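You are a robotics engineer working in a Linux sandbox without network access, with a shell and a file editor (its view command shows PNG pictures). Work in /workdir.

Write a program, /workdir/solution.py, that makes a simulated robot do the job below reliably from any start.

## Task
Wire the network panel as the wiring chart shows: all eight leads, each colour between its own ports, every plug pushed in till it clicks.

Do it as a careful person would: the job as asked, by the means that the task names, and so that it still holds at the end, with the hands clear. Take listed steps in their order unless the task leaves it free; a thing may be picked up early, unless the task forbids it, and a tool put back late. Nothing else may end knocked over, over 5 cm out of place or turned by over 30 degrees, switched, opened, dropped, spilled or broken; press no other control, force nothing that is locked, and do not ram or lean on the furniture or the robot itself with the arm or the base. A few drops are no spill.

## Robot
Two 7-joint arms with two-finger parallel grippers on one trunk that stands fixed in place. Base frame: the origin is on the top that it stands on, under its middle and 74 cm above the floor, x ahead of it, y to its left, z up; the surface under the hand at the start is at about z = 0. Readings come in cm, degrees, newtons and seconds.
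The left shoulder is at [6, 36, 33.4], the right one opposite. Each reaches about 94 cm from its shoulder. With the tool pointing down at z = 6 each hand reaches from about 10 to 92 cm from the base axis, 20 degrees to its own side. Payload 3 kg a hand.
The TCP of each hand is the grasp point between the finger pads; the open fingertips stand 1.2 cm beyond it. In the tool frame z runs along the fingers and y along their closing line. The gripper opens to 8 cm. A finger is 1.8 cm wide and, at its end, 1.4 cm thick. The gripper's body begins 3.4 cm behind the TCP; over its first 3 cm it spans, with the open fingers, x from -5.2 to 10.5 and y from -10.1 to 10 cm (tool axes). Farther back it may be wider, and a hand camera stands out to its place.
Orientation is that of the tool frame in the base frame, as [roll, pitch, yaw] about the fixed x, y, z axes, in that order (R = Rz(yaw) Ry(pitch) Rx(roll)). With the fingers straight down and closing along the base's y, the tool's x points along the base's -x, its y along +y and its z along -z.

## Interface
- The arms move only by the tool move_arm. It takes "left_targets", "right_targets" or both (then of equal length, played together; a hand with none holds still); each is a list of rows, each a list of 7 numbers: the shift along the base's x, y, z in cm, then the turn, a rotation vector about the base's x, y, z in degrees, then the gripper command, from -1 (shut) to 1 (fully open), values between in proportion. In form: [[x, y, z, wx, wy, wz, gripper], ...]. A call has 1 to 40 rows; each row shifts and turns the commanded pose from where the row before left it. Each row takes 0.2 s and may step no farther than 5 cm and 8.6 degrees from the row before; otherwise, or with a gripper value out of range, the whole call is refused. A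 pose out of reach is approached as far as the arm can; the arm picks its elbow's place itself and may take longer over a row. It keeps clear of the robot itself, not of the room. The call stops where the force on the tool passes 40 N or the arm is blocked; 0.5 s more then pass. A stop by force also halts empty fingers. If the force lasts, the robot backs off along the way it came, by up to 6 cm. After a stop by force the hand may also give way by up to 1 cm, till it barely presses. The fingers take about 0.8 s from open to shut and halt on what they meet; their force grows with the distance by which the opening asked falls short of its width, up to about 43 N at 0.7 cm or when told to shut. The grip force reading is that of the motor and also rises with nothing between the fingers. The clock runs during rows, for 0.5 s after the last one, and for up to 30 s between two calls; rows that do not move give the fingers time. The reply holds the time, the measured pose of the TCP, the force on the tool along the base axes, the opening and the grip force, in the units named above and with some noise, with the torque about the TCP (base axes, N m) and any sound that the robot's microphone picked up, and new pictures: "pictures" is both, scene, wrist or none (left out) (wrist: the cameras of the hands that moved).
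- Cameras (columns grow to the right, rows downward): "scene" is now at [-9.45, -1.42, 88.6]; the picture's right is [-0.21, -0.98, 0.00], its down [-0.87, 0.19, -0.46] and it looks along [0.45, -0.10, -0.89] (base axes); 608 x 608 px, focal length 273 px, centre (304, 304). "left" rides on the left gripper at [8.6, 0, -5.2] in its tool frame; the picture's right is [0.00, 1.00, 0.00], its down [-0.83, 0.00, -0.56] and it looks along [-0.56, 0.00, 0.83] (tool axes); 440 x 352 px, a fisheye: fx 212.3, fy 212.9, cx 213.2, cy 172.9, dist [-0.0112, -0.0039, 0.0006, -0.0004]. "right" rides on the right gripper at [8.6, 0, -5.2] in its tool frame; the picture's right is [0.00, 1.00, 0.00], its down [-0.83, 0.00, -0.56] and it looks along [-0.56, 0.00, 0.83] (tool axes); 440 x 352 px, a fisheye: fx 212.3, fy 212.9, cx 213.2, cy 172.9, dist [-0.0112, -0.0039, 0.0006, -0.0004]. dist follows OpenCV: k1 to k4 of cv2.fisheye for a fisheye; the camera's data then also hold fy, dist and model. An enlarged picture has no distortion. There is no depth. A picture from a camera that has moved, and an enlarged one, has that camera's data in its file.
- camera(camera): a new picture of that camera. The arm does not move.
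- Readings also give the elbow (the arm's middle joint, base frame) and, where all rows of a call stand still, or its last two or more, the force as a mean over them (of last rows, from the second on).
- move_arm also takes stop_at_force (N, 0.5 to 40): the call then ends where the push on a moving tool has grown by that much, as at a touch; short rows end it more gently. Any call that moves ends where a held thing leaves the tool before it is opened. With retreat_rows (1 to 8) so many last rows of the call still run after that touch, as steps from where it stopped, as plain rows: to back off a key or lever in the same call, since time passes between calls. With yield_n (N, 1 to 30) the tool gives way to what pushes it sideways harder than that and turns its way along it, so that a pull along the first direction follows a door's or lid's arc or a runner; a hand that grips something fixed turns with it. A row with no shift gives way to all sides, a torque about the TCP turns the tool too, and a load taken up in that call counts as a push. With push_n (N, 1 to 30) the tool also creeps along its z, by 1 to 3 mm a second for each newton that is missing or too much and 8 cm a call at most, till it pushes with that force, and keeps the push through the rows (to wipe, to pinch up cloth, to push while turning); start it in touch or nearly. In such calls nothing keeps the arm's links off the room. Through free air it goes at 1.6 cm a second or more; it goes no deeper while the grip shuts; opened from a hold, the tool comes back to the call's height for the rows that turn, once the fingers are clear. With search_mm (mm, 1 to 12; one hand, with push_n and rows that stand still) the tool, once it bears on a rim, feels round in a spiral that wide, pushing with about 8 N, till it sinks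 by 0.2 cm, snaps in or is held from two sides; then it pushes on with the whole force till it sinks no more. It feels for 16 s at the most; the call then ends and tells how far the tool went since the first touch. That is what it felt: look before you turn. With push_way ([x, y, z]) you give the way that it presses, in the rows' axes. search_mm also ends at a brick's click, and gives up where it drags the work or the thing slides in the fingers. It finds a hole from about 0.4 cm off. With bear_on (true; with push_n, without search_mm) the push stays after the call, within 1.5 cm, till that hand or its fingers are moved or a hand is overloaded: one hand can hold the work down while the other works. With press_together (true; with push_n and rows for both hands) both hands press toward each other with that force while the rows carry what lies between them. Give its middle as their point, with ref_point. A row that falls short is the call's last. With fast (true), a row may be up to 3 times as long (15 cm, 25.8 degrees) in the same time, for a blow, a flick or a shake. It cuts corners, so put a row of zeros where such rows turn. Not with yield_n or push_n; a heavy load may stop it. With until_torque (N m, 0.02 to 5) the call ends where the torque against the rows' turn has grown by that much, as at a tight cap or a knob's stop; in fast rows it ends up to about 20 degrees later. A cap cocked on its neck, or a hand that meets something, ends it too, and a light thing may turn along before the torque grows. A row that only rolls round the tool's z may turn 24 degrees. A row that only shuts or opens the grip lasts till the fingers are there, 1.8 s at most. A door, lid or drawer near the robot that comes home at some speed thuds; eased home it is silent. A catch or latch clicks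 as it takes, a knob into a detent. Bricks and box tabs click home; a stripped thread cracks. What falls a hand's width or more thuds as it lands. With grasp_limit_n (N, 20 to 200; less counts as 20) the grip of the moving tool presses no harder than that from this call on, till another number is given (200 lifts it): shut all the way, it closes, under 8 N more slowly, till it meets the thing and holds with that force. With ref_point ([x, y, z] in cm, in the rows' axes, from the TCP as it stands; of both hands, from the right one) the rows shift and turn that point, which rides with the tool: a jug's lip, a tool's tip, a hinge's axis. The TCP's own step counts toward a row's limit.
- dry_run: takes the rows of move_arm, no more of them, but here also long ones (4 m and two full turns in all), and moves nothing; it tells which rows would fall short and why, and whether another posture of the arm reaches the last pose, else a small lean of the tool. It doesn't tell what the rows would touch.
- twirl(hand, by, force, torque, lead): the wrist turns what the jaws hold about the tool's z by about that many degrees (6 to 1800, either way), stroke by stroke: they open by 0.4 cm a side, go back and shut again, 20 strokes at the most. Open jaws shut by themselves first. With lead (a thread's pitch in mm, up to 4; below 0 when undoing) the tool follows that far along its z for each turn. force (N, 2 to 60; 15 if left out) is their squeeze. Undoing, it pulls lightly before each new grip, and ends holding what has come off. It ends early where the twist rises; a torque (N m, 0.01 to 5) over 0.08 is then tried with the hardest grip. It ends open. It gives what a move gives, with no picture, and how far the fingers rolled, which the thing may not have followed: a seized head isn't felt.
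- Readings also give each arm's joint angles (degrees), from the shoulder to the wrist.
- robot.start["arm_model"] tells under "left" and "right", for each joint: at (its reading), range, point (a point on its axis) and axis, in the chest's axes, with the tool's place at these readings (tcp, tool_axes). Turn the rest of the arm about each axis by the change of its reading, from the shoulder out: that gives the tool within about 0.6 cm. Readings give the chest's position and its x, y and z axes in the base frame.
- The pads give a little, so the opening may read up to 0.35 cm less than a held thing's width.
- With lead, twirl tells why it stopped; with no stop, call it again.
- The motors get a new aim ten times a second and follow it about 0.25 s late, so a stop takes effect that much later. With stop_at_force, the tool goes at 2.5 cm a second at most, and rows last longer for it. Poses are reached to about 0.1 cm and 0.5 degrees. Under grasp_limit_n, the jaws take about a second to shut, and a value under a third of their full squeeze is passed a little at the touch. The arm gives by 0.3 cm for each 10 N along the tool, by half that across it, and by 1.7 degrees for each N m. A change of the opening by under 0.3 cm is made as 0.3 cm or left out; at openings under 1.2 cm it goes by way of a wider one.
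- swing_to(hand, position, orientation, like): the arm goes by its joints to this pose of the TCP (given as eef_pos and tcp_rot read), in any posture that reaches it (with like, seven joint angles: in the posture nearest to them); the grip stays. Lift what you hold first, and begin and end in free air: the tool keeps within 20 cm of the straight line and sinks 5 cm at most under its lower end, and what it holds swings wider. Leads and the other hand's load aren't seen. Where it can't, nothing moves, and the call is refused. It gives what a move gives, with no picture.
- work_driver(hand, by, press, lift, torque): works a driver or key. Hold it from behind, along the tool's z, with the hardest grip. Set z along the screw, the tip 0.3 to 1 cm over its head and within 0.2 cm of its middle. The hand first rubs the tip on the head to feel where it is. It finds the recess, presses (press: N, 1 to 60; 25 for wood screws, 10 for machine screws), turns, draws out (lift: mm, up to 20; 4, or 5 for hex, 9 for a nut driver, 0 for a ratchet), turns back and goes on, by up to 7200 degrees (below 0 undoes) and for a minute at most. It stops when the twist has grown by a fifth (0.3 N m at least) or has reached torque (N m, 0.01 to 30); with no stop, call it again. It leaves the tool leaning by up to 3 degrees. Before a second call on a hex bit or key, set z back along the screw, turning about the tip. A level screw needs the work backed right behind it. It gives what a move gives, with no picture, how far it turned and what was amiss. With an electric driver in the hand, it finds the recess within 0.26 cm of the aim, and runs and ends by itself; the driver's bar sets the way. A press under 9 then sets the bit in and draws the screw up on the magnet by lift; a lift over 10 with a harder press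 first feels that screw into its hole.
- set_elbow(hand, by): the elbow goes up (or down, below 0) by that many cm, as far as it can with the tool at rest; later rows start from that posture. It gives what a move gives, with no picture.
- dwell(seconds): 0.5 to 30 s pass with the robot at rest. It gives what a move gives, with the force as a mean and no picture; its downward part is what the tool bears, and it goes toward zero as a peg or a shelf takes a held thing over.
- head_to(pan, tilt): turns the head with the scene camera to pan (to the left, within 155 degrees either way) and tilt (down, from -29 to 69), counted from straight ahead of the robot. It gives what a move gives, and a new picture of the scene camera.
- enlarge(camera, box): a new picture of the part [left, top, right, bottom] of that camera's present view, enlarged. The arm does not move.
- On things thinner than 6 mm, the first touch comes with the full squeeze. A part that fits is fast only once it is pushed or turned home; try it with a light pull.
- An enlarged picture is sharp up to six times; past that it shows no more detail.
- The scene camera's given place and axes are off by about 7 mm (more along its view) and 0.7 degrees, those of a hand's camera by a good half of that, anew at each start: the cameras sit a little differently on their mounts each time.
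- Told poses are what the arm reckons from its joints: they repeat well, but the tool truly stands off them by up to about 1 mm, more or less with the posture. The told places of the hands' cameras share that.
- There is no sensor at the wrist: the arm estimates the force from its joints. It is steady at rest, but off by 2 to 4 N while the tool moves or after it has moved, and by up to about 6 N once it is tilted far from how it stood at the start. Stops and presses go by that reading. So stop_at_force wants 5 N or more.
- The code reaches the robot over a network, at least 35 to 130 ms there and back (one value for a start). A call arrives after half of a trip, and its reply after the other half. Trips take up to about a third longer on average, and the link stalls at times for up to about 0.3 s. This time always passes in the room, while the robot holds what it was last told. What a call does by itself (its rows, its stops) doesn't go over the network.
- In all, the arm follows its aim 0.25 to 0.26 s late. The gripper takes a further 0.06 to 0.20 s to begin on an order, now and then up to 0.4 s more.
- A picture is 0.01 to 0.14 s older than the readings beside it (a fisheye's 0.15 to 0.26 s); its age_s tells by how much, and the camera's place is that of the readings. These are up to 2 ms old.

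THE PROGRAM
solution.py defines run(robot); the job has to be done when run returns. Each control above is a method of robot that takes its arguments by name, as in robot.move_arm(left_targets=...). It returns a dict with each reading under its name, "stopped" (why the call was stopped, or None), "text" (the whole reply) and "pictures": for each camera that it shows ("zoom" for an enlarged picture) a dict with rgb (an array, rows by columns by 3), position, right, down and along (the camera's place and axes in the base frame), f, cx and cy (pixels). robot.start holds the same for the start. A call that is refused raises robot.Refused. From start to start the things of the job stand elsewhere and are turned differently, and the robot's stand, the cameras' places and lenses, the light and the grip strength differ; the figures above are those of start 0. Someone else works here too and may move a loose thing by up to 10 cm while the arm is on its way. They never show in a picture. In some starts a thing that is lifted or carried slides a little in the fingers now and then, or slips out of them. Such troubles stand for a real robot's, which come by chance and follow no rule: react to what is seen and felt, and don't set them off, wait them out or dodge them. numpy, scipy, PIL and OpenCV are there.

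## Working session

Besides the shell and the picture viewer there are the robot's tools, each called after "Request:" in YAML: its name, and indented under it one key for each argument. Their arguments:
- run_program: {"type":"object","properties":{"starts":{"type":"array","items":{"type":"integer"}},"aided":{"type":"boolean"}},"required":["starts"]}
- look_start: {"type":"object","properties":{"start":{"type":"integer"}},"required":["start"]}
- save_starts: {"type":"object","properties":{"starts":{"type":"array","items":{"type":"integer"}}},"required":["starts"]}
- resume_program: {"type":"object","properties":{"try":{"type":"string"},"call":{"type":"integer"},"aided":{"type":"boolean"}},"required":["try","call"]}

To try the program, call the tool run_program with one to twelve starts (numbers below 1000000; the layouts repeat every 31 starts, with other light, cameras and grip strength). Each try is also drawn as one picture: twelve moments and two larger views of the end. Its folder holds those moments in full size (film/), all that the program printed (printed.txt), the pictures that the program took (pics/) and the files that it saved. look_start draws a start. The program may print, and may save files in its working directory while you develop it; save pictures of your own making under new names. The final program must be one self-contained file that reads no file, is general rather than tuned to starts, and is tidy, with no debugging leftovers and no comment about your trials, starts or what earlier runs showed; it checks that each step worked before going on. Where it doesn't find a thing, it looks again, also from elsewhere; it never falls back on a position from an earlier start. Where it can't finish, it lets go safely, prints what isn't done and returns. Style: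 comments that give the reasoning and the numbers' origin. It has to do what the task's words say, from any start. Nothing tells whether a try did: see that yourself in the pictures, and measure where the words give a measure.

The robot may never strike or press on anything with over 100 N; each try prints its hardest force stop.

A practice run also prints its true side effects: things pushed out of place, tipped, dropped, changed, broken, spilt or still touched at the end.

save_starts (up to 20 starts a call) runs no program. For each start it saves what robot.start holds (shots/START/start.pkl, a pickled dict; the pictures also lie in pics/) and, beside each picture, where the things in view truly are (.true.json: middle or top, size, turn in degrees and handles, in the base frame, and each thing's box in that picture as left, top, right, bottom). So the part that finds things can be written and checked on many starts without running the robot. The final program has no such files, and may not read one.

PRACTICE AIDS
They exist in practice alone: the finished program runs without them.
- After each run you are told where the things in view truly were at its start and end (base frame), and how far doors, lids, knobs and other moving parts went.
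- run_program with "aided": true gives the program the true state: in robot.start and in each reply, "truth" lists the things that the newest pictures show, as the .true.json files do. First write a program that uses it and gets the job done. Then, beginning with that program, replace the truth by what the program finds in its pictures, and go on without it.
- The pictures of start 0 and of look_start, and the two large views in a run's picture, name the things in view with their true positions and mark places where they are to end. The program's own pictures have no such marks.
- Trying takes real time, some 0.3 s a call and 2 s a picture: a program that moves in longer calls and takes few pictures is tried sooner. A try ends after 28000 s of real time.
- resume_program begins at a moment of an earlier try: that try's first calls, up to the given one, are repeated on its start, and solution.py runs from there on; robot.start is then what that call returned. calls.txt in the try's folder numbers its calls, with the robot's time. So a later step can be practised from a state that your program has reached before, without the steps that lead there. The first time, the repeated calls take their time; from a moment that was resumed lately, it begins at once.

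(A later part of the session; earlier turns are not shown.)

```bash
cd /workdir && sed -n 330,810p src/e_job.py
```

```text
            raise Trouble("it does not lie where it seemed to")
        closer = max(found, key=lambda f: f[0])[1]
        tool = self.from_above(Pose(closer.p, about_z(turned(closer)) @ spot.R), kind, lean, skew)
        if not self.has_room_on_table(tool, rig.opening[hand], 0.5):
            raise Trouble("there is no room to grip it")
        self.go({hand: [raised(tool, 9), raised(tool, 4.2)]})
        rig.move({hand: [tool]}, step=0.25, stop_at_force=10)  # slowly, since a stop takes effect 0.25 s late
        if rig.pose(hand).p[2] > tool.p[2] + 1.3:  # any less, and the lead may lie as high, on another
            raise Trouble("the fingers came down on something")
        width = rig.grip(hand, 0)
        held = kind and min((k for k in PLUGS if k.startswith(kind)), key=lambda k: abs(gripped_width(k) - width))
        if kind and abs(gripped_width(held) - width) > 0.2:
            held = None  # a plug that is wedged askew can still be laid down anew
        if not is_cord(width) and not 0.9 < width < 2.1:  # anything between is two cords
            raise Trouble(f"the fingers closed to {width} cm")
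        self.holds[hand] = Hold(held, width, level=lean)
        self.failed.clear()

    def pick(self):
        """Grips a plug of the lead or, where none can be gripped, its cord."""
        rig, kind, panel = self.rig, KIND[self.colour], self.panel["left"]
        self.park(HANDS)
        middles = [np.array([40, panel.p[1] + 35 * side, 0]) for side in (1, -1)]
        views = [(rig.look("scene", middle, 29), middle) for middle in middles]
        plugs = [found for view, middle in views for found in self.spots(view, kind, middle, 30, 6)]
        least = max([0.5] + [0.7 * score for score, _, _ in plugs])

        def plug_merit(found):
            # By preference a plug with room beside it; the far one, from which the lead peels
            # off toward the robot; and one on the left, which clears the ground under the stage.
            score, crowded, spot = found
            shunned = any(np.linalg.norm(spot.p - place) < 10 for place in self.shunned)
            return score - 0.6 * crowded + 0.008 * spot.p[0] + 0.003 * spot.p[1] - 0.5 * shunned
        plugs = [spot for score, _, spot in sorted(plugs, key=plug_merit, reverse=True) if score >= least]
        for skews, spot in itertools.product([(0,), (15, -15, 30, -30)], plugs):
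            way = self.way_to(spot, kind, skews)
            if way:
                return self.grip_lying(spot, kind, *way)

        def cord_merit(found):  # a clear stretch close to a plug is surest to belong to the loose lead
            score, crowded, spot = found
            return score - crowded - 0.03 * min([15] + [abs(np.linalg.norm(spot.p - plug.p) - 7) for plug in plugs])
        cords = [found for view, middle in views for found in self.spots(view, None, middle, 30, 6)]
        for _, _, spot in sorted(cords, key=cord_merit, reverse=True)[:12]:
            for either_way in (spot, spot.nudged([0, 0, 0, 0, 0, 180])):
                way = self.way_to(either_way, None, (0,))
                if way:
                    return self.grip_lying(either_way, None, *way)
        self.failed.clear()
        raise Trouble("no part of the lead lies where it can be gripped")

    def lift(self, hand):
        """Lifts the lead till it hangs free."""
        rig, hold = self.rig, self.holds[hand]
        now = rig.pose(hand)
        top = raised(leaning(now, 12 if hold.grip or now.p[2] > 8 else 0), CARRY)
        paths = [[raised(now, 8), raised(now, 20), top]]
        if hold.grip is None and now.p[2] < 8:
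            # With the plug's tip turned up, a lead that lies across this one slides off it.
            # Drawn back as it rises, it peels off the table instead of dragging over the others.
            tipped = leaning(now, max(hold.level - 35, -35))
            paths = [[raised(now, 5), raised(pose, 13).shifted(2 * back), raised(pose, 30).shifted(6 * back), top.shifted(8 * back)]
                     for back in (-camera_side(now) * (hold.kind is not None), 0) for pose in (tipped, now)] + paths
        path = next((path for path in paths if rig.reaches({hand: path})), paths[-1])
        if not rig.move({hand: path}, gently=True) and rig.reply["stopped"]:
            raise Trouble(rig.reply["stopped"])
        if rig.is_contorted(hand) or not rig.is_at(hand, path[-1]):
            upright = Pose(top.p, tool_frame(90 * SIDE[hand], 12))
            rig.swing(hand, upright if 34 < elbow_room(hand, upright) < 68 else raised(PARK[hand], CARRY))
        if rig.is_flipped(hand):
            raise Trouble("the wrist is bent over backward")

    def lay_out(self, hand):
        """Lays the held lead down beside the panel, drawn out to its length: a slack cord would stay standing in an arch."""
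        rig, s, level = self.rig, SIDE[hand], max(self.holds[hand].level, -40)
        start = np.array([40, self.panel[hand].p[1] + 27 * s, self.table])
        for heading in s * np.linspace(self.random.uniform(42, 58), 75, 4):  # outward as far as the chart demands
            path = [Pose(start + about_z(heading) @ [on, 0, height], tool_frame(heading, share * level))
                    for on, height, share in ((0, 36, 0), (0, 31, 0), (14, 21, 0.5), (23, 8, 1), (27, 3.2, 1))]
            if all(self.is_clear(pose, 2) for pose in path):
                break
        self.lift(hand)
        self.go({hand: [halfway(hand, rig.aim[hand], raised(path[0], CARRY))] + path[:2]}, gently=True)
        self.go({hand: path[2:]}, step=2.5)
        del self.holds[hand]
        rig.grip(hand, 3)

    # ------------------------------------------------------------ changing hands

    def set_stage(self, jitter):
        """Leads change hands left of the panel, where one that falls lands on the table; the right arm reaches y = 31."""
        corner = self.chart.outward([0, CHART_HALF_WIDTH, 0])
        self.stage = np.array([min(45, corner[0] + 1), min(self.panel["left"].p[1] + 35, 31), self.table])
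        self.stage += jitter * self.random.uniform([-3, -2, 0], [0.5, 1, 2.5])

    def staged(self, hand, outward, height, lean, swing=0):
        """A pose at the stage, that far out on the hand's own side, with its camera facing outward."""
        heading = 90 * SIDE[hand] + swing
        return Pose(self.stage + about_z(heading) @ [outward, 0, height], tool_frame(heading, lean))

    def dangling(self, hand, swing=0):
        """The pose from which the lead's free plug hangs over the stage, with the whole lead swung round by that much.

        The cord arches out of the held plug and hangs 5 to 7 cm beside it."""
        hold = self.holds[hand]
        outward, drop, lean = (5.2, 20.8, 49 + hold.level) if hold.grip else (6.5, 24, max(15 + hold.level, 0))
        return self.staged(hand, outward, HANG[OTHER[hand]] + drop, lean, swing)

    def swinging(self, hand, before, after):
        return [self.dangling(hand, swing) for swing in np.linspace(before, after, 2 + abs(after - before) // 30)]

    def shake(self, holder):
        """Makes the hanging plug follow a swing of the lead: at rest, it stays as it was till it is tugged."""
        pose = self.rig.aim[holder]
        self.go({holder: [pose.shifted(2 * UP), pose]})

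    def dangle(self, holder, swing):
        """Lets the lead hang over the stage, and brings the other hand near."""
        rig, hand = self.rig, OTHER[holder]
        paths = {holder: self.swinging(holder, 0, swing)}
        rig.opening[hand] = 8
        if np.linalg.norm((rig.pose(hand).p - self.stage)[:2]) > 16:
            ready = self.staged(hand, 17, 30, 15)
            paths[hand] = [halfway(hand, rig.aim[hand], ready), ready]
            if not rig.is_at(holder, paths[holder][0], 15, 80) or rig.is_contorted(holder):
                self.lift(holder)
                high = leaning(paths[holder][0], 12).shifted((17 - HANG[hand]) * UP)
                paths[holder][:0] = [halfway(holder, rig.aim[holder], high), high]
        self.go(paths, gently=True)
        if swing:
            self.shake(holder)

    def station(self, hand, swing, lean):
        """A pose from which to look at the hanging plug, clear of the other hand. Closer than 24 cm the hand meets the cord."""
        R, point = tool_frame(90 * SIDE[hand] + swing, lean), self.stage + (HANG[hand] + 5) * UP
        poses = [self.rig.aimed_at(hand, point, distance, R) for distance in range(24, 36)]
        return next((pose for pose in poses if gap_between(pose, self.rig.aim[OTHER[hand]]) > 3.5), poses[-1])

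    def see_hanging(self, hand):
        """The frame of the plug that hangs over the stage, and the course of its cord."""
        rig, kind = self.rig, KIND[self.colour]
        middle, doubtful = self.stage + (HANG[hand] + 3) * UP, []
        for again in range(3):
            rig.call("dwell", seconds=2)  # the views agree only once the plug has stopped swinging
            sights = []
            for swing, lean in STATIONS[hand]:
                rig.move({hand: [self.station(hand, swing + again * self.random.uniform(-3, 3), lean)]})
                sights.append(Sight(rig.look(hand, middle + 2 * UP, 10), self.colour, kind))
            for located in locate_plugs(sights, middle):
                fits = [fit_plug(sights, located.nudged([0, 0, 0, 0, 0, twist]))
                        for twist in ((0,) if kind == "power" else range(0, 180, 30))]
                plug, body, _, moved = max(fits, key=lambda fit: fit[1] + fit[2])
                # A plug at rest fits to 0.55 or more, anything else to 0.35 at most. Against
                # a poor background a plug fits less well, but then in the same place twice.
                if body > 0.5 and moved < 0.1 or body > 0.4 and any(np.linalg.norm(plug.p - p) < 0.25 for p in doubtful):
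                    return plug, trace_cord(sights, plug)
                if body > 0.4:
                    doubtful.append(plug.p)
                    break
        raise Trouble("no plug was seen hanging still")

    def best_swing(self, hand, plug, cord, swing):
        """The swing of the lead at which its plug is best to be gripped; a change has to be worth another look."""
        def cost(other):
            turned = Pose(self.stage, about_z(other - swing)) @ Pose(-self.stage, np.eye(3))
            holder = self.dangling(OTHER[hand], other)
            awkward = plan_grips(hand, self.seats[hand][0], turned @ plug, turned.outward(cord), holder)[0][0]
            return awkward + 0.6 * (other != swing) + abs(other - swing) / 120 + abs(other) / 180
        if cost(swing) < 1.2:
            return swing
        for other in sorted(range(-60, 61, 15), key=cost):
            if other == swing or self.rig.reaches({OTHER[hand]: self.swinging(OTHER[hand], swing, other)}):
                return other

    def take_hanging(self, hand):
        """Lets the other hand dangle the lead over the stage, and grips the plug that hangs down."""
        rig, holder, kind = self.rig, OTHER[hand], self.seats[hand][0]
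        # The two plugs of a lead at rest face the same way: to be gripped by other sides, one has to be swung round.
        swing = 60 * SIDE[holder] * ((self.holds[holder].kind == "lan across") != (kind == "lan across"))
        self.dangle(holder, swing)
        plug, cord = self.see_hanging(hand)
        better = self.best_swing(hand, plug, cord, swing)
        if better != swing:
            self.go({holder: self.swinging(holder, swing, better)}, step=2, gently=True)
            self.shake(holder)
            plug, cord = self.see_hanging(hand)
        rise, path, hold = self.choose_grip(hand, plug, cord)
        if rise > 0.3:
            self.go({holder: [rig.aim[holder].shifted(rise * UP)] * 8}, step=1, gently=True)
        self.go({hand: path[:1]})
        self.go({hand: path[1:] + path[-1:]}, step=1.7)
        hold.width = rig.grip(hand, 0)
        if abs(hold.width - gripped_width(hold.kind)) > 0.12:
            rig.grip(hand, 8)
            self.go({hand: path[1::-1]}, step=3)
            raise Trouble(f"the fingers closed to {hold.width} cm")
        self.holds[hand] = hold
        self.go(self.pairing(hand, path[-1], rig.aim[holder]))
        if not hold.fit_to_plug:
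            raise Trouble("the plug could only be gripped askew")
        try:
            self.check_grip(hand, 0.68)
        finally:
            short_by = hold.grip.inward([0, 0, 0])[0] - GRIP.inward([0, 0, 0])[0]
            self.reach_on[hand] = np.clip(self.reach_on[hand] + 0.35 * short_by, -0.15, 0.45)

    def pairing(self, hand, taking, holding):
        """The paths that bring both hands side by side, from where one has just taken the hanging plug."""
        holder = OTHER[hand]
        low = self.staged(hand, 6, min(taking.p[2] + 6, 24), 30)
        aside = self.dangling(holder).shifted([0, 4 * SIDE[holder], 0])  # swung round, it overhangs the other wrist
        aside.p[2] = holding.p[2] - 1
        return {hand: [taking.shifted(UP), low, self.staged(hand, 7, 26, 20)],
                holder: [aside, aside, self.staged(holder, 7, 26, 20)]}

    def choose_grip(self, hand, plug, cord):
        """The best grip that the arms can make: how far the lead has to be raised for it, the hand's path and its hold."""
        holder = self.rig.aim[OTHER[hand]]
        for awkward, path, hold in plan_grips(hand, self.seats[hand][0], plug, cord, holder):
            on = (path[-1] @ hold.grip).R[:, 0] * -self.reach_on[hand]
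            least = max(HANG[hand] - 3 - path[-1].outward(HAND_POINTS)[:, 2].min(), 0)  # the hand reaches far below a tilted plug
            for rise in least + np.arange(5) if awkward < 14 else ():
                poses, up = [pose.shifted(on + rise * UP) for pose in path], holder.shifted(rise * UP)
                if all(self.is_clear(pose, 0.5) for pose in poses):
                    after = self.pairing(hand, poses[-1], up)
                    if self.rig.reaches({hand: poses + after[hand], OTHER[hand]: [up] * len(poses) + after[OTHER[hand]]}):
                        return rise, poses, hold
                    break
        raise Trouble("the plug hangs so that it cannot be gripped")

    def check_grip(self, hand, least, slack=0.0):
        """Measures how the plug sits in the fingers, where it may have slid; returns how well it was seen."""
        hold, tool = self.holds[hand], self.rig.pose(hand)
        view = self.rig.look(hand, (tool @ GRIP).outward([0, 0, -1.1]), 3.4)
        plug, quality = fit_held(Sight(view, self.colour, hold.kind), tool @ GRIP)  # about 0.8; under 0.65 where the plug has swivelled
        hold.grip = tool.inverse() @ plug
        off_axis, _, behind = hold.grip.inward([0, 0, 0])
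        # The fingertips, 1.5 cm below the TCP, must stay over the panel till the plug is home.
        # Held by its very end or edge, a plug swivels in the fingers under the push.
        beyond = [1.6 + behind, -2.85 - behind, -0.4 - off_axis, off_axis - (0.75 if hold.kind == "power" else 0.95)]
        if quality < least or max(beyond) > slack:
            hold.fit_to_plug = False
            raise Trouble("the plug sits badly in the fingers")
        return quality

    def hand_over(self, hand):
        """Leaves the lead to the other hand, letting go where the plug has hardly any way to fall."""
        rig, holder = self.rig, OTHER[hand]
        rig.move({hand: [raised(rig.pose(hand), 24), self.staged(hand, 7, 26, 20), self.staged(hand, 4, HANG[hand] + 4, 40)],
                  holder: [raised(rig.pose(holder), 24), self.staged(holder, 7, 26, 20), self.dangling(holder)]})
        del self.holds[hand]  # also where an arm got stuck: only an empty one can be swung out of that
        rig.grip(hand, 8)
        self.go({hand: [self.staged(hand, 13, HANG[hand] + 8, 35)]})

    # ------------------------------------------------------------ plugging in

    def choose_seat(self, hand, port):
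        """How the hand is to hold its plug, and its heading at the port. Close to the chart it turns outward."""
        kind, s = PORTS[port][2], SIDE[hand]
        ways = {"usb": [(kind, 0)], "lan": [(kind, 0), ("lan across", 90 * s)], "power": [(kind, 0), (kind, 55 * s)]}
        ways, frame = ways[kind][:2 if PORTS[port][0] else 1], port_frame(self.panel[hand], port)
        return next((way for way in ways if self.is_clear(frame @ Pose(np.zeros(3), tool_frame(way[1])) @ GRIP.inverse(), 1.0)), ways[-1])

    def seat(self, hand):
        """The frame of the hand's plug when it is home."""
        return port_frame(self.panel[hand], self.ports[hand]) @ Pose(np.zeros(3), tool_frame(self.seats[hand][1]))

    def over_port(self, hand, height, tilt=0):
        """The hand's pose that has its plug's tip that high over the port, tilted about the tip."""
        hold = self.holds[hand]
        tip = Pose([0, 0, PLUGS[hold.kind][1][2]], np.eye(3))
        return self.seat(hand).nudged([0, 0, -height, 0, tilt, 0]) @ tip.inverse() @ hold.grip.inverse()

    def depth(self, hand):
        return self.over_port(hand, 0).p[2] - self.rig.pose(hand).p[2]

    def waiting(self, hand):
        """Where a hand waits with its end of the lead, 15 cm from the other's port. The cord's 26 cm let it stay over the arches."""
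        panel = self.panel[hand]
        point = self.seat(OTHER[hand]).p + panel.R @ [0, 15 * SIDE[hand], OVER_CORDS + 3]
        return with_elbow_room(hand, Pose(point, panel.R @ tool_frame(90 * SIDE[hand], 20)))

    def carrying(self, hand):
        """The paths that take one hand over its port, with the other beside it."""
        hover, wait = self.over_port(hand, 4), self.waiting(OTHER[hand])
        high = with_elbow_room(hand, Pose(hover.p + 13 * UP, tool_frame(90 * SIDE[hand], 20)))
        return {hand: [high, self.over_port(hand, OVER_CORDS + 1), hover],
                OTHER[hand]: [wait.shifted(7 * UP), wait.shifted(2 * UP), wait]}

    def first_to_plug(self):
        """Front ports come first, and of two in a row the outer: there the arm has least room to wait.

        Where the hands have swapped ports, the inner one comes first, so that the arms never cross."""
        u, v = ({hand: PORTS[self.ports[hand]][k] for hand in HANDS} for k in (0, 1))
        order = sorted(HANDS, key=lambda h: (u[h], -abs(v[h])) if v["left"] > v["right"] else abs(v[h]))
        return next((hand for hand in order if self.rig.reaches(self.carrying(hand))), order[0])

    def aim_at_port(self, hand):
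        """Corrects the panel's frame by where the hand's camera sees the port: a pull on a lead can shift the panel."""
        panel, port = self.panel[hand], self.seat(hand).p
        view = self.rig.look(hand, port, 3.5)
        pixel = find_port(view, panel, self.ports[hand], 1.0)
        if pixel is not None:
            ray = view.ray(pixel)
            self.panel[hand] = panel.shifted(view.camera.p + ray * (port[2] - view.camera.p[2]) / ray[2] - port)
        elif self.follow_panel() and np.linalg.norm(self.seat(hand).p - port) > 0.5:
            raise Trouble("the panel has moved")

    def plug_in(self, hand):
        rig, length = self.rig, PLUGS[self.holds[hand].kind][1][2]
        quality, depths = 0, {}
        # A plug jams when it leans by over 2 degrees, and its lean in the fingers is what the camera sees least
        # well. The closer the tilt that is tried comes to the right one, the deeper the plug gets.
        for _ in range(6):
            deepest = max(depths, key=depths.get, default=0)
            tilt = min((t for t in range(-9, 10, 3) if t not in depths), key=lambda t: (abs(t - deepest), abs(t)))
            quality = self.check_grip(hand, max(quality - 0.12, 0.66), slack=0.15)  # two looks differ by that much
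            self.aim_at_port(hand)
            self.go({hand: [self.over_port(hand, 1.2, tilt), self.over_port(hand, 0.25, tilt)]}, step=1.5)
            snaps = rig.heard("snap")
            rig.press(hand, -UP, 20, 8, yield_n=3)  # yielding, the tip follows the port's chamfer
            if rig.heard("snap") == snaps and self.depth(hand) < 0.4:
                rig.press(hand, -UP, 20, 4, search_mm=4)
            if rig.heard("snap") == snaps and self.depth(hand) > 0.2:
                rig.press(hand, -UP, 28, 8, yield_n=3)
            depths[tilt] = self.depth(hand)
            if rig.heard("snap") > snaps and depths[tilt] > length - 0.5:
                self.seated.add(self.ports[hand])
                return self.let_go(hand)
            self.go({hand: [rig.pose(hand).shifted(2 * UP), self.over_port(hand, 4)]}, step=1.2)
        self.holds[hand].fit_to_plug = False
        raise Trouble(f"the plug did not click into {self.ports[hand]}")

    def let_go(self, hand):
        self.rig.grip(hand, self.holds.pop(hand).width + 0.7)  # the next plug may stand 3.4 cm away
        # Straight up at first, or a finger rakes that plug's cord. The press has left the commanded pose 1.2 cm deep.
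        self.rig.move({hand: [self.rig.pose(hand).shifted(2.8 * UP)]})
        self.park([hand])

    def unplug(self, hand):
        """Takes the plugged-in end out again, so that the lead can hang and its other end be gripped anew."""
        rig, other, kind = self.rig, OTHER[hand], self.seats[hand][0]
        tool = self.seat(hand) @ GRIP.inverse()
        self.park([h for h in HANDS if h not in self.holds])
        rig.opening[hand] = gripped_width(kind) + 0.9
        above = raised(backed(tool, 9), TRAVEL)
        path = [PARK[hand], halfway(hand, PARK[hand], above), above, backed(tool, 9), backed(tool, 3)]
        escort = {other: [raised(rig.pose(other), TOP + OVER_CORDS + 3), self.waiting(other)]} if other in self.holds else {}
        self.go({hand: path, **escort})
        self.go({hand: [tool]}, step=1)
        width = rig.grip(hand, 0)
        self.seated.discard(self.ports[hand])
        if abs(width - gripped_width(kind)) > 0.2:
            raise Trouble(f"there is no plug in {self.ports[hand]}")
        self.holds[hand], self.pops = Hold(kind, width, GRIP, fit_to_plug=True), self.pops + 1
        self.go({hand: [tool.shifted(3 * UP)]}, step=0.7)

    # ------------------------------------------------------------ one lead, and all

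    def next_step(self):
        to_plug = [hand for hand in HANDS if self.ports[hand] not in self.seated]
        unfit = [hand for hand, hold in self.holds.items() if not hold.fit_to_plug]
        if len(to_plug) == 1:
            hand = to_plug[0]
            if hand in self.holds and hand not in unfit:
                high = self.over_port(hand, OVER_CORDS)
                self.go({hand: [raised(self.rig.pose(hand), high.p[2]), high, self.over_port(hand, 4)]}, step=3)
                self.plug_in(hand)
            else:
                self.unplug(OTHER[hand])
        elif len(self.holds) == 2 and unfit:
            self.hand_over(min(unfit, key=lambda h: self.holds[h].kind is not None))
        elif len(self.holds) == 2:
            for hand in HANDS:
                self.rig.raise_elbow(hand)
            hand = self.first_to_plug()
            self.go(self.carrying(hand))
            self.plug_in(hand)
        elif self.holds:
            (holder, hold), = self.holds.items()
            if hold.kind:
                self.take_hanging(OTHER[holder])
            else:
                self.lay_out(holder)
        else:
            self.pick()

    def recover(self, trouble):
        """After trouble: notes what has slipped out of the fingers, and clears away the hands that hold nothing."""
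        rig = self.rig
        print(f"{self.colour} lead: {trouble}")
        rig.call("dwell", seconds=0.8)  # for the fingers to shut
        for hand, hold in list(self.holds.items()):
            if is_cord(rig.width(hand)):
                self.holds[hand] = Hold(None, rig.width(hand), level=0)
            elif abs(rig.width(hand) - hold.width) > 0.35:
                del self.holds[hand]
        for hand in HANDS:
            if len(self.holds) == 2 and rig.is_flipped(hand):  # it leaves the lead to the other hand
                del self.holds[hand]
        empty = [hand for hand in HANDS if hand not in self.holds]
        for hand in empty:
            if rig.opening[hand] == 0:
                rig.grip(hand, rig.width(hand) + 1.3)
        self.park(empty)
        self.follow_panel()
        self.set_stage(jitter=1)

    def put_down(self):
        """Empties the hands without letting the lead fall."""
        if self.seated.intersection(self.ports.values()):
            for hand in list(self.holds):
                self.let_go(hand)
        if len(self.holds) == 2:
            self.hand_over(min(HANDS, key=lambda h: self.holds[h].fit_to_plug))
        for hand in list(self.holds):
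            self.park([OTHER[hand]])
            self.lay_out(hand)
            self.shunned.append(self.rig.pose(hand).p)

    def give_up(self):
        """Empties the hands in any case: if the lead cannot be laid out, it is lowered where it is."""
        try:
            self.put_down()
        except Trouble as trouble:
            self.recover(trouble)
        if self.holds:
            poses = {hand: self.rig.pose(hand) for hand in self.holds}
            drop = min(pose.p[2] - 5 - self.ground(pose.p, 10) for pose in poses.values())
            self.rig.move({hand: [pose.shifted(-max(drop, 0) * UP)] for hand, pose in poses.items()}, stop_at_force=10)
        for hand in list(self.holds):
            self.let_go(hand)

    def has_time(self):
        return self.rig.reply["clock"] < MOST_SECONDS

    def wire(self, colour, *ports):
        """Plugs in both ends of a lead, or gives up; the hands end empty."""
        self.colour, self.failed = colour, []
        # Each hand takes the port on its side, unless that lies too close to its shoulder.
        for order in (-1, 1):
            self.ports = dict(zip(HANDS, sorted(ports, key=lambda name: order * PORTS[name][1])))
            self.seats = {hand: self.choose_seat(hand, self.ports[hand]) for hand in HANDS}
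            if all(elbow_room(hand, self.seat(hand) @ GRIP.inverse()) > 30.5 for hand in HANDS if not self.seats[hand][1]):
                break
        self.set_stage(jitter=0)
        troubles = when_picked = 0
        while not self.seated.issuperset(ports) and troubles < MOST_TROUBLES and self.has_time():
            if not self.holds:
                when_picked = troubles
            try:
                if troubles - when_picked >= 4:  # better begun afresh
                    self.put_down()
                else:
                    self.next_step()
            except Trouble as trouble:
                troubles += 1
                self.recover(trouble)
        self.give_up()

    def wire_all(self):
        rounds = dict.fromkeys(CHART, 0)
        while self.has_time():
            to_do = [lead for lead in CHART if not self.seated.issuperset(lead[1:]) and rounds[lead] < MOST_ROUNDS]
            if not to_do:
                break
            rounds[to_do[0]] += 1
            self.wire(*to_do[0])
            self.inspect()


def run(robot):
    job = Wiring(robot)
    try:
        job.survey()
        job.wire_all()
    except Trouble as trouble:
        print(trouble)
    missing = [name for name in PORTS if name not in job.seated]
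    print("not plugged in: " + ", ".join(missing) if missing else "all eight leads are plugged in")
```

```bash
cd /workdir && cat src/x9.py | head -140; cat tmp/dev.py tmp/t12.py tmp/t31.py tmp/lg.py; ls; ls runs 2>/dev/null | tail -30
```

```text
# ======== development only
import pickle, time, traceback, sys
LOG = []
def flat(o):
    if isinstance(o, (View, Pose)): return {'_': type(o).__name__, **{k: flat(v) for k, v in o.__dict__.items()}}
    if isinstance(o, dict): return {k: flat(v) for k, v in o.items()}
    if isinstance(o, (list, tuple)): return [flat(v) for v in o]
    return o
def dgrip(g):
    t = g.inward([0,0,0]); return f"a{np.degrees(np.arctan2(g.R[0,2], g.R[2,2])):.1f} tcp{t.round(2)}"
def descr(p):
    z=p.R[:,2]; return f"{p.p.round(1)} ax{np.degrees(z[:2]).round(0)} hd{heading_of(p.R[:,0]):.0f}"
JOB = []
def P(*a): print(f"[{JOB[0].rig.reply['clock']:.0f}s c{JOB[0].rig.n}]", *a)
_call = Rig.call
def call(self, control, **a):
    was = np.round(self.reply[a['hand'] + '_joint angles']).astype(int) if 'hand' in a else 0
    self.n = getattr(self, 'n', 0) + 1; t = time.time(); r = _call(self, control, **a)
    self.spent = getattr(self, 'spent', {}); self.spent[control] = round(self.spent.get(control, 0) + time.time() - t)
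    if control == 'swing_to': P('swing', a['hand'], was, np.round(r[a['hand'] + '_joint angles']).astype(int))
    if control == 'set_elbow': P('elbow', a['hand'], was, np.round(r[a['hand'] + '_joint angles']).astype(int), (self.pose(a['hand']).p - self.aim[a['hand']].p).round(2), r['text'].splitlines()[0][:80])
    for l in r['text'].splitlines():
        if l.startswith('heard') and 'snap' not in l: P(l)
    if control != 'dry_run' and r['stopped'] and 'sank' not in r['stopped']: P('STOP', r['stopped'][:110])
    return r
Rig.call = call
_reaches = Rig.reaches
def reaches(self, paths):
    ok = _reaches(self, paths)
    if not ok and sys._getframe(1).f_code.co_name != 'way_to': P('no reach', sys._getframe(1).f_code.co_name, {h: p[-1].p.round(0).tolist() for h, p in paths.items()}, ' '.join(l for l in self.reply['text'].splitlines() if 'short' in l)[:300] if sys._getframe(1).f_code.co_name == 'choose_grip' else '')
    return ok
Rig.reaches = reaches
_move = Rig.move
def move(self, paths, *a, **k):
    ok = _move(self, paths, *a, **k)
    if not ok:
        P('  text:', ' | '.join(l for l in self.reply['text'].splitlines() if not l.startswith(('left_', 'right_', 'clock', 'chest', 'head', 'stop', 'heard')) and 'allow' not in l)[:250])
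        for h, p in paths.items(): P('short', sys._getframe(2 if sys._getframe(1).f_code.co_name == 'go' else 1).f_code.co_name, h, p[-1].p.round(1), (self.pose(h).p - p[-1].p).round(1), turn_between(p[-1].R, self.pose(h).R).round(0), np.round(self.reply['left_joint angles']).astype(int), np.round(self.reply['right_joint angles']).astype(int))
    return ok
Rig.move = move
_look = Rig.look
def look(self, name, point, radius):
    v = _look(self, name, point, radius); j = JOB[0]
    LOG.append(dict(tag=sys._getframe(1).f_code.co_name, name=name, view=v, point=np.array(point), n=self.n, colour=getattr(j, 'colour', None),
                    tool=self.pose(name) if name != 'scene' else None, truth=self.reply.get('truth'), fits=[]))
    return v
Rig.look = look
_fit = fit_plug
def fit_plug(sights, guess, *a, **k):
    r = _fit(sights, guess, *a, **k); LOG[-1]['fits'].append((sights[0].kind, guess, *r)); return r
_press = Rig.press
def press(self, hand, way, force, rows, **o):
    n = self.heard('snap'); _press(self, hand, way, force, rows, **o); j = JOB[0]
    e = j.seat(hand).inverse() @ self.pose(hand) @ j.holds[hand].grip
    P('   press', force, 'search' if 'search_mm' in o else '', 'off', e.p[:2].round(2), 'depth', round(j.depth(hand), 2), turn_between(np.eye(3), e.R).round(1), 'SNAP' if self.heard('snap') > n else '')
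Rig.press = press
def wrapm(name, after):
    f = getattr(Wiring, name)
    def g(self, *a, **k):
        r = f(self, *a, **k); after(self, r, *a); return r
    setattr(Wiring, name, g)
wrapm('calibrate', lambda s, r, h, _: P('calib', h, r, s.rig.camera_error[h].round(2), s.panel[h].p.round(2) if r else '', s.rig.gains[h].round(2), s.rig.reply[h+'_joint angles']))
wrapm('survey', lambda s, r: P('chart', s.panel['left'].inward(s.chart.p).round(1), round(heading_of(s.panel['left'].R[:,0]),1), round(heading_of(s.chart.R[:,0]),1)))
wrapm('choose_seat', lambda s, r, h, p: P('==', p, h, *r))
def sp(s, r, v, kind, *a): LOG[-1].setdefault('spots', []).append((kind, r))
wrapm('spots', sp)
wrapm('grip_lying', lambda s, r, t, k, h, l, sk: P(' gripped', h, s.holds[h].kind, 'lean', l, 'skew', sk, s.rig.pose(h).p.round(1), 'moved', (s.rig.pose(h).p - t.p)[:2].round(1), s.rig.width(h), [(round(a, 2), round(b, 2)) for a, b, _ in LOG[-1]['spots'][0][1][:2]]))
_locate = locate_plugs
def locate_plugs(sights, middle):
    r = _locate(sights, middle); LOG[-1]['located'] = r; return r
_see = Wiring.see_hanging
def see_hanging(self, h):
    n = len(LOG)
    try:
        r = _see(self, h); LOG[-1]['cord'] = r[1]; LOG[-1]['plug'] = r[0]; LOG[-1]['want'] = self.seats[h][0]; d = descr(r[0].shifted(-self.stage)); return r
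    except Trouble: d = 'none'; raise
    finally: P(' hang', h, d, [tuple(round(x, 2) for x in (len(e['fits']), *max(e['fits'], key=lambda f: f[3] + f[4])[3:])) for e in LOG[n:] if e['fits']], [round(f[3], 2) for f in LOG[-1]['fits']])
Wiring.see_hanging = see_hanging
def bt(s, r, h, plug, cord, twist):
    if r != twist: P(' twist', twist, '>', r, f"cost {plan_grips(h, s.seats[h][0], plug, cord, s.rig.aim[OTHER[h]])[0][0]:.1f}")
wrapm('best_swing', bt)
def cg(s, r, h, plug, cord):
    rise, path, hold = r; t = path[-1]; c = plan_grips(h, s.seats[h][0], plug, cord, s.rig.aim[OTHER[h]])[0][0]
    P(' plan', f"c{c:.1f} hd{heading_of(camera_side(t)):.0f} roll{np.degrees(np.arcsin(t.R[:,1] @ plug.R[:,2])):.0f} gap{gap_between(t, s.rig.aim[OTHER[h]].shifted(rise * UP)):.0f}", f"rise{rise:.0f}" * int(rise > .5), '' if hold.fit_to_plug else f"UNFIT {hold.kind} {hold.level}")
wrapm('choose_grip', cg)
def J(s): return ' '.join(str(np.round(s.rig.reply[h + '_joint angles'][:3]).astype(int)) for h in HANDS)
wrapm('first_to_plug', lambda s, r: P('joints stage', r, J(s)))
_plug_in = Wiring.plug_in
def plug_in(self, h): P('joints port', h, J(self)); _plug_in(self, h)
Wiring.plug_in = plug_in
_aim = Wiring.aim_at_port
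def aim_at_port(self, h):
    p = self.panel[h]; _aim(self, h); P('  port', p.inward(self.panel[h].p)[:2].round(2) if LOG[-1]['name'] != 'scene' else 'unseen')
Wiring.aim_at_port = aim_at_port
def insp(s, r):
    p = s.bare[1]; q = s.panel['left']; P(' panel', p.inward(q.p)[:2].round(2), round(turn_between(p.R, q.R)[2], 1), 'chart', p.inward(s.chart.p)[:2].round(1))
wrapm('inspect', insp)
_held = fit_held
def fit_held(sight, guess):
    r = _held(sight, guess); LOG[-1]['fits'].append((sight.kind, guess, *r, 0, 0))
    P('  grip', LOG[-1]['name'], (LOG[-1]['tool'].inverse() @ r[0]).inward([0,0,0]).round(2), round(r[1], 2)); return r
wrapm('lay_out', lambda s, r, h: P(' laid out'))
wrapm('unplug', lambda s, r, h: P(' unplugged'))
_grip = Rig.grip
def grip(self, hand, opening):
    me = sys._getframe(1).f_code.co_name == 'take_hanging' and opening == 0
    if me and EXTRA: self.look(hand, (self.pose(hand) @ GRIP).outward([0,0,-1.1]), 5)
    w = _grip(self, hand, opening)
    if me: P('  shut', w)
    return w
Rig.grip = grip
_recover = Wiring.recover
def recover(self, t):
    self.rig.look('scene', [35, 5, 5], 45); _recover(self, t); P(' holds', {h: (x.kind, x.fit_to_plug) for h, x in self.holds.items()})
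Wiring.recover = recover
def save():
    j = JOB[0]; st = {k: v for k, v in j.__dict__.items() if k in ('panel', 'chart', 'stage', 'table')}
    st.update(camera_error=j.rig.camera_error, gains=j.rig.gains)
    pickle.dump(flat(dict(log=LOG, state=st)), open('log.pkl', 'wb'))
_init = Wiring.__init__
def init(self, robot): JOB.append(self); _init(self, robot); self.rig.n = 0
Wiring.__init__ = init
EXTRA = True
MOST_SECONDS = 1500
_run = run
def run(robot):
    t = time.time()
    try: _run(robot)
    except Exception: traceback.print_exc(file=sys.stdout)
    finally:
        j = JOB[0]; P('wall', round(time.time() - t), j.rig.spent)
        save()
import sys, pickle, glob, importlib, numpy as np, cv2
sys.path.insert(0,'/workdir')
import types
S=types.ModuleType('S'); src=''.join(open(f).read() for f in sorted(glob.glob('/workdir/src/[a-w]_*.py'))); open('/workdir/tmp/lib.py','w').write(src)
sys.path.insert(0,'/workdir/tmp'); import lib as S
from lib import *
def unflat(o):
    if isinstance(o,dict):
        d={k:unflat(v) for k,v in o.items() if k!='_'}
        if '_' in o:
            c=getattr(S,o['_']); x=c.__new__(c); x.__dict__.update(d); return x
        return d
    if isinstance(o,list): return [unflat(v) for v in o]
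    return o
def load(f): return unflat(pickle.load(open(f,'rb')))
def tile(ims,cols,cell,out='/workdir/tmp/a.png'):
    o=[]
    for im in ims:
        s=cell/max(im.shape[:2]); im=cv2.resize(im,None,fx=s,fy=s,interpolation=cv2.INTER_AREA if s<1 else cv2.INTER_CUBIC)
        c=np.zeros((cell,cell,3),'u1'); c[:im.shape[0],:im.shape[1]]=im[:cell,:cell]; o.append(c)
    while len(o)%cols: o.append(0*o[0])
    cv2.imwrite(out,np.vstack([np.hstack(o[i:i+cols]) for i in range(0,len(o),cols)])[...,::-1])
def draw(view,kind,plug,half=3.2,size=330,src=None):
    c=view.project(plug.outward([0,0,-1.1])); k=view.f/np.linalg.norm(plug.p-view.camera.p); s=size/(2*half*k)
    M=np.array([[s,0,size/2-s*c[0]],[0,s,size/2-s*c[1]]]); im=cv2.warpAffine(view.rgb if src is None else src,M,(size,size),flags=cv2.INTER_CUBIC)
    p,n,t=outline(view,kind,plug)
    for q in view.project(plug.outward(p))@M[:,:2].T+M[:,2]: cv2.circle(im,(int(round(q[0])),int(round(q[1]))),0,(255,0,255),2)
    return im
def descr(p):
    z=p.R[:,2]; return f"{p.p.round(2)} axis {np.degrees(z[:2]).round(1)} twist {wrap(heading_of(p.R[:,1]),180):.1f}"
import sys; sys.path.insert(0,'/workdir/tmp')
from dev import *
# usage: run tags(comma) from to cols cell
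L=load(f'/workdir/runs/{sys.argv[1]}/log.pkl')['log']; tags=sys.argv[2].split(','); a,b=int(sys.argv[3]),int(sys.argv[4]); ims=[]
for e in L:
    if a<=e['n']<=b and (e['tag'] in tags or tags==['all']):
        v=e['view']; im=v.rgb.copy()
        if e['fits']:
            k,g,p,q=max(e['fits'],key=lambda f:sum(f[3:5]))[:4]
            for c in v.project(p.outward(outline(v,k,p)[0])): cv2.circle(im,(int(c[0]),int(c[1])),1,(255,0,255),-1)
        for kind,sp in e.get('spots',[]):
            for sc,_,s in sp[:8]:
                c,d=v.project(np.array([s.p,s.outward([2,0,0])])).astype(int); col=(255,0,255) if kind else (0,255,255)
                cv2.arrowedLine(im,tuple(map(int,c)),tuple(map(int,d)),col,2); cv2.putText(im,f"{sc:.2f}",(int(c[0])+6,int(c[1])),0,.6,col,2)
        cv2.putText(im,f"c{e['n']} {e['tag']} {e['name']}",(3,28),0,im.shape[0]/650,(255,255,0),2); ims.append(im)
print(len(ims)); tile(ims,int(sys.argv[5]),int(sys.argv[6]),out='/workdir/tmp/'+(sys.argv[7] if len(sys.argv)>7 else 'a')+'.png')
import sys; sys.path.insert(0,'/workdir/tmp')
from dev import *
# run:n ... -> three stations with trace, pre-grip picture
ims=[]
for a in sys.argv[1:]:
    run,n=a.split(':'); L=load(f'/workdir/runs/{run}/log.pkl')['log']; i=[k for k,e in enumerate(L) if e['n']==int(n)][0]; e=L[i]
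    for x in L[i-2:i+3]:
        im=x['view'].rgb.copy()
        if x['tag']!='check_grip' and x['name']!='scene':
            for c in x['view'].project(e['cord']): cv2.circle(im,(int(c[0]),int(c[1])),2,(255,0,255),-1)
            k=KIND[e['colour']]
            for c in x['view'].project(e['plug'].outward(outline(x['view'],k,e['plug'])[0]))[::2]: cv2.circle(im,(int(c[0]),int(c[1])),0,(0,255,255),1)
        cv2.putText(im,f"{run[-2:]} c{x['n']}",(3,25),0,.7,(255,255,0),2); ims.append(im)
tile(ims,5,380)
import sys,re
L=open(f'/workdir/runs/{sys.argv[1]}/printed.txt').read().splitlines(); a,b=int(sys.argv[2]),int(sys.argv[3]); c=0; out=[]; cur=''
for l in L:
    m=re.match(r'\[(\d+)s c(\d+)\]\s*(.*)',l)
    if m: c=int(m[2]); t=m[3]
    else: t='!! '+re.sub(r'^\w+ lead: ','',l)[:70]
    if not a<=c<=b or t.startswith(('swing','holds','STOP','calib','joints')) or t.strip()=='text:': continue
    t=re.sub(r'\s+',' ',t).replace('[ ','[').replace(' ]',']').replace('left','L').replace('right','R')
    if t.startswith('=='): t='\n'+f'{m[1]}s '+t if ' L ' in t else t
    elif t.startswith('hang'): t=f'c{c} '+re.sub(r' \[[^\[]*\]$','',t)
    elif t.startswith('press'):
        k=re.match(r'press (\d+) (search)? ?off (\[.*?\]) depth (\S+) \[(\S+) (\S+) (\S+)\] ?(SNAP)?',t); t=f"p{k[1]}{'s' if k[2] else ''} d{k[4]} t{float(k[6]):.0f}{' SNAP'+k[3] if k[8] else ''}"
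    elif t.startswith('shut'): continue
    elif t.startswith('text'): t=f'c{c} '+re.sub(r'.*?\(row \d+: ','',t)[:60]
    elif t.startswith('short'): t=t[:t.index(']')+1] if len(sys.argv)<5 else t
    elif t.startswith('gripped'): t=f'c{c} '+re.sub(r'moved.*?\] ','',t)
    elif t.startswith('grip'): t=re.sub(r'grip (\w) \[(\S+) \S+ (\S+)\]',r'g\1(\2,\3)',t)
    elif t.startswith('!!') or t.startswith('heard'): t=f'c{c} '+t
    out.append(t)
print(' | '.join(out))
mk
pics
runs
shots
solution.py
src
start0
tmp
041_start125
042_start125
043_start156
043_start157
043_start159
043_start161
043_start163
043_start164
043_start166
043_start169
043_start171
043_start173
044_start14
045_start14
046_start169
047_start169
048_start14
049_start169
050_start186
050_start188
050_start189
050_start191
050_start193
050_start196
050_start198
050_start199
050_start200
050_start201
050_start203
050_start205
```

```bash
cd /workdir && python tmp/lg.py 050_start199 0 200; echo; python tmp/lg.py 050_start205 280 400; echo; python tmp/lg.py 050_start200 0 200
```

```text
chart [21.8 -2.2 -3.3] 5.3 0.3 | 
45s == THERMOSTAT USB L usb 0 | == ROUTER USB R usb 0 | c36 gripped R usb lean 0 skew 0 [20.6 16.1 1.6] 1.49 [(0.95, 0.0)] | c46 hang L [-0.6 0.4 6.1] ax[-0. -3.] hd-91 [(6, 0.83, 0.87, 0.04)] | plan c0.1 hd89 roll-12 gap13  | c51 !! the fingers closed to 0.0 cm | c65 hang L [0. 0. 5.9] ax[2. -3.] hd-92 [(6, 0.85, 0.87, 0.03)] | plan c0.1 hd89 roll-12 gap13  | c70 !! the fingers closed to 0.0 cm | c84 hang L [-0.5 0.5 5.9] ax[0. -2.] hd-90 [(6, 0.83, 0.86, 0.04)] | plan c0.1 hd91 roll-12 gap13  | c89 !! the fingers closed to 0.0 cm | c103 hang L [0. -0.1 6.] ax[2. -3.] hd-91 [(6, 0.86, 0.89, 0.03)] | plan c0.0 hd90 roll-8 gap13  | c108 !! the fingers closed to 0.0 cm | laid out | c128 gripped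 R usb lean 0 skew 0 [54. -62.2 1.6] 1.51 [(0.99, 0.0), (0.35, 0.16)] | c139 hang L [-0.3 -0.6 7.5] ax[1. -4.] hd-90 [(6, 0.78, 0.83, 0.03)] | plan c0.1 hd91 roll-12 gap12  | c144 !! the fingers closed to 0.0 cm | c158 hang L [0.4 0. 8.2] ax[1. -4.] hd-90 [(6, 0.76, 0.86, 0.02)] | plan c0.1 hd91 roll-12 gap12  | gL(1.39,-2.71) 0.72 | c165 !! the plug sits badly in the fingers | c174 the arm would meet the other arm; short by 2.0 cm and 7.0 de | short see_hanging R [37.3 15. 33.6] | c179 hang R [0.2 -0.7 15.5] ax[-3. 19.] hd-90 [(6, 0.81, 0.82, 0.04)] | plan c0.0 hd-89 roll-0 gap13  | gR(-0.25,-1.86) 0.82 | c197 hang L [-0.3 0.3 7.] ax[-1. -23.] hd-96 [(6, 0.85, 0.79, 0.04)] | plan c0.2 hd87 roll-8 gap12 

panel [0.02 -0.03] 0.0 chart [21.8 0.8] | 
448s == SUPPLY B L power 55 | == ROUTER POWER R power 0 | c291 gripped L power lean 0 skew 0 [52.7 30.6 1.6] 1.05 [(0.78, 0.0)] | c302 hang R [1.1 -0.5 23.3] ax[-1. -1.] hd9 [(1, 0.7, 0.71, 0.02)] | plan c0.1 hd-90 roll-12 gap8  | c307 !! the fingers closed to 0.0 cm | c324 hang R [1.2 -0.3 22.9] ax[-1. -1.] hd14 [(1, 0.78, 0.71, 0.03)] | plan c0.1 hd-90 roll-12 gap8  | c329 !! the fingers closed to 0.0 cm | c347 hang R [1.1 -0.3 22.8] ax[-1. -1.] hd-6 [(1, 0.75, 0.74, 0.03)] | plan c0.1 hd-90 roll-12 gap8  | c352 !! the fingers closed to 0.0 cm | c369 hang R [1.1 -0.1 22.7] ax[-1. -1.] hd-3 [(1, 0.78, 0.76, 0.03)] | plan c0.1 hd-90 roll-12 gap8  | c374 !! the fingers closed to 0.0 cm | laid out | c397 gripped L power lean 0 skew 0 [47.3 29.3 1.6] 1.01 [(0.86, 0.18), (0.68, 0.0)]

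c23 the arm would meet the robot's body; short by 2.2 cm and 6.0 | short calibrate R [37.1 -8.4 14.4] | chart [24. 0.9 -3.3] -3.7 -0.7 | 
42s == THERMOSTAT USB L usb 0 | == ROUTER USB R usb 0 | c35 gripped L usb lean 0 skew 0 [30.6 10.3 1.6] 1.48 [(0.97, 0.25), (0.39, 0.32)] | c46 hang R [0.2 -0.1 16.2] ax[-1. 3.] hd-92 [(6, 0.81, 0.9, 0.03)] | plan c0.3 hd-92 roll-16 gap13  | gR(0.15,-2.18) 0.8 | c59 the arm would meet the other arm; short by 3.3 cm and 6.0 de | short see_hanging L [43.4 27.5 23.] | c64 hang L [-0.5 -0.5 6.2] ax[-2. -10.] hd-95 [(6, 0.81, 0.83, 0.01)] | plan c0.0 hd87 roll-8 gap11  | gL(1.07,-2.22) 0.8 | c71 !! the plug sits badly in the fingers | c86 hang L [-0.5 -0.9 5.9] ax[-1. -10.] hd-95 [(6, 0.83, 0.81, 0.04)] | plan c0.0 hd87 roll-8 gap10  | gL(1.17,-2.23) 0.8 | c93 !! the plug sits badly in the fingers | c108 hang L [-0.4 -1.1 5.8] ax[-2. -10.] hd-95 [(6, 0.82, 0.78, 0.03)] | plan c0.5 hd88 roll-16 gap10  | gL(-0.57,-1.97) 0.73 | c115 !! the plug sits badly in the fingers | c130 hang L [-0.1 -0.1 5.8] ax[1. -9.] hd-97 [(6, 0.84, 0.78, 0.03)] | plan c0.3 hd85 roll-16 gap11  | gL(-0.03,-1.97) 0.85 | elbow L [45 -33 -36 157 1 46 -78] [26 -28 -17 157 16 47 -90] [0.03 -0.01 -0.04] clock: 195.8 | elbow R [-55 -30 98 121 58 53 -78] [-71 -12 120 124 37 40 -66] [0.06 -0.04 -0.01] clock: 197.2 | gL(-0.03,-2.02) 0.8 | port [-0.07 -0.09] | p20 d0.84 t0 SNAP[0.04 -0.03] | c148 heard: pop, thud | gR(0.17,-2.13) 0.83 | port [-0.15 -0.03] | p20 d0.74 t0 SNAP[0.23 -0.01] | c157 !! the plug has come out of THERMOSTAT USB | panel [0.02 -0.01] 0.0 chart [24. 0.9] | 
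235s == THERMOSTAT USB L usb 0 | == ROUTER USB R usb 0 | c163 heard: pop | unplugged | c173 hang L [-1. -2.2 3.3] ax[4. -9.] hd-85 [(6, 0.78, 0.85, 0.06)] | plan c0.1 hd98 roll-12 gap11 rise1  | gL(0.03,-1.9) 0.84 | elbow L [55 -29 -47 154 -1 42 -78] [39 -23 -30 154 12 43 -88] [0. -0.02 -0.01] clock: 276.5 | elbow R [19 11 30 122 14 34 -53] [19 11 30 122 14 34 -53] [0.04 0.02 0.05] clock: 277.4 | gL(-0.01,-1.96) 0.8 | port [-0.09 -0.07] | p20 d0.83 t2 SNAP[0.07 -0.] | gR(0.31,-2.01) 0.84 | port [-0.23 -0.] | p20 d0.8 t0 SNAP[0.14 -0.]
```

```bash
cd /workdir && python tmp/t31.py 050_start199:46 050_start199:65 050_start205:302 050_start205:324
```

```text
(no output)
```

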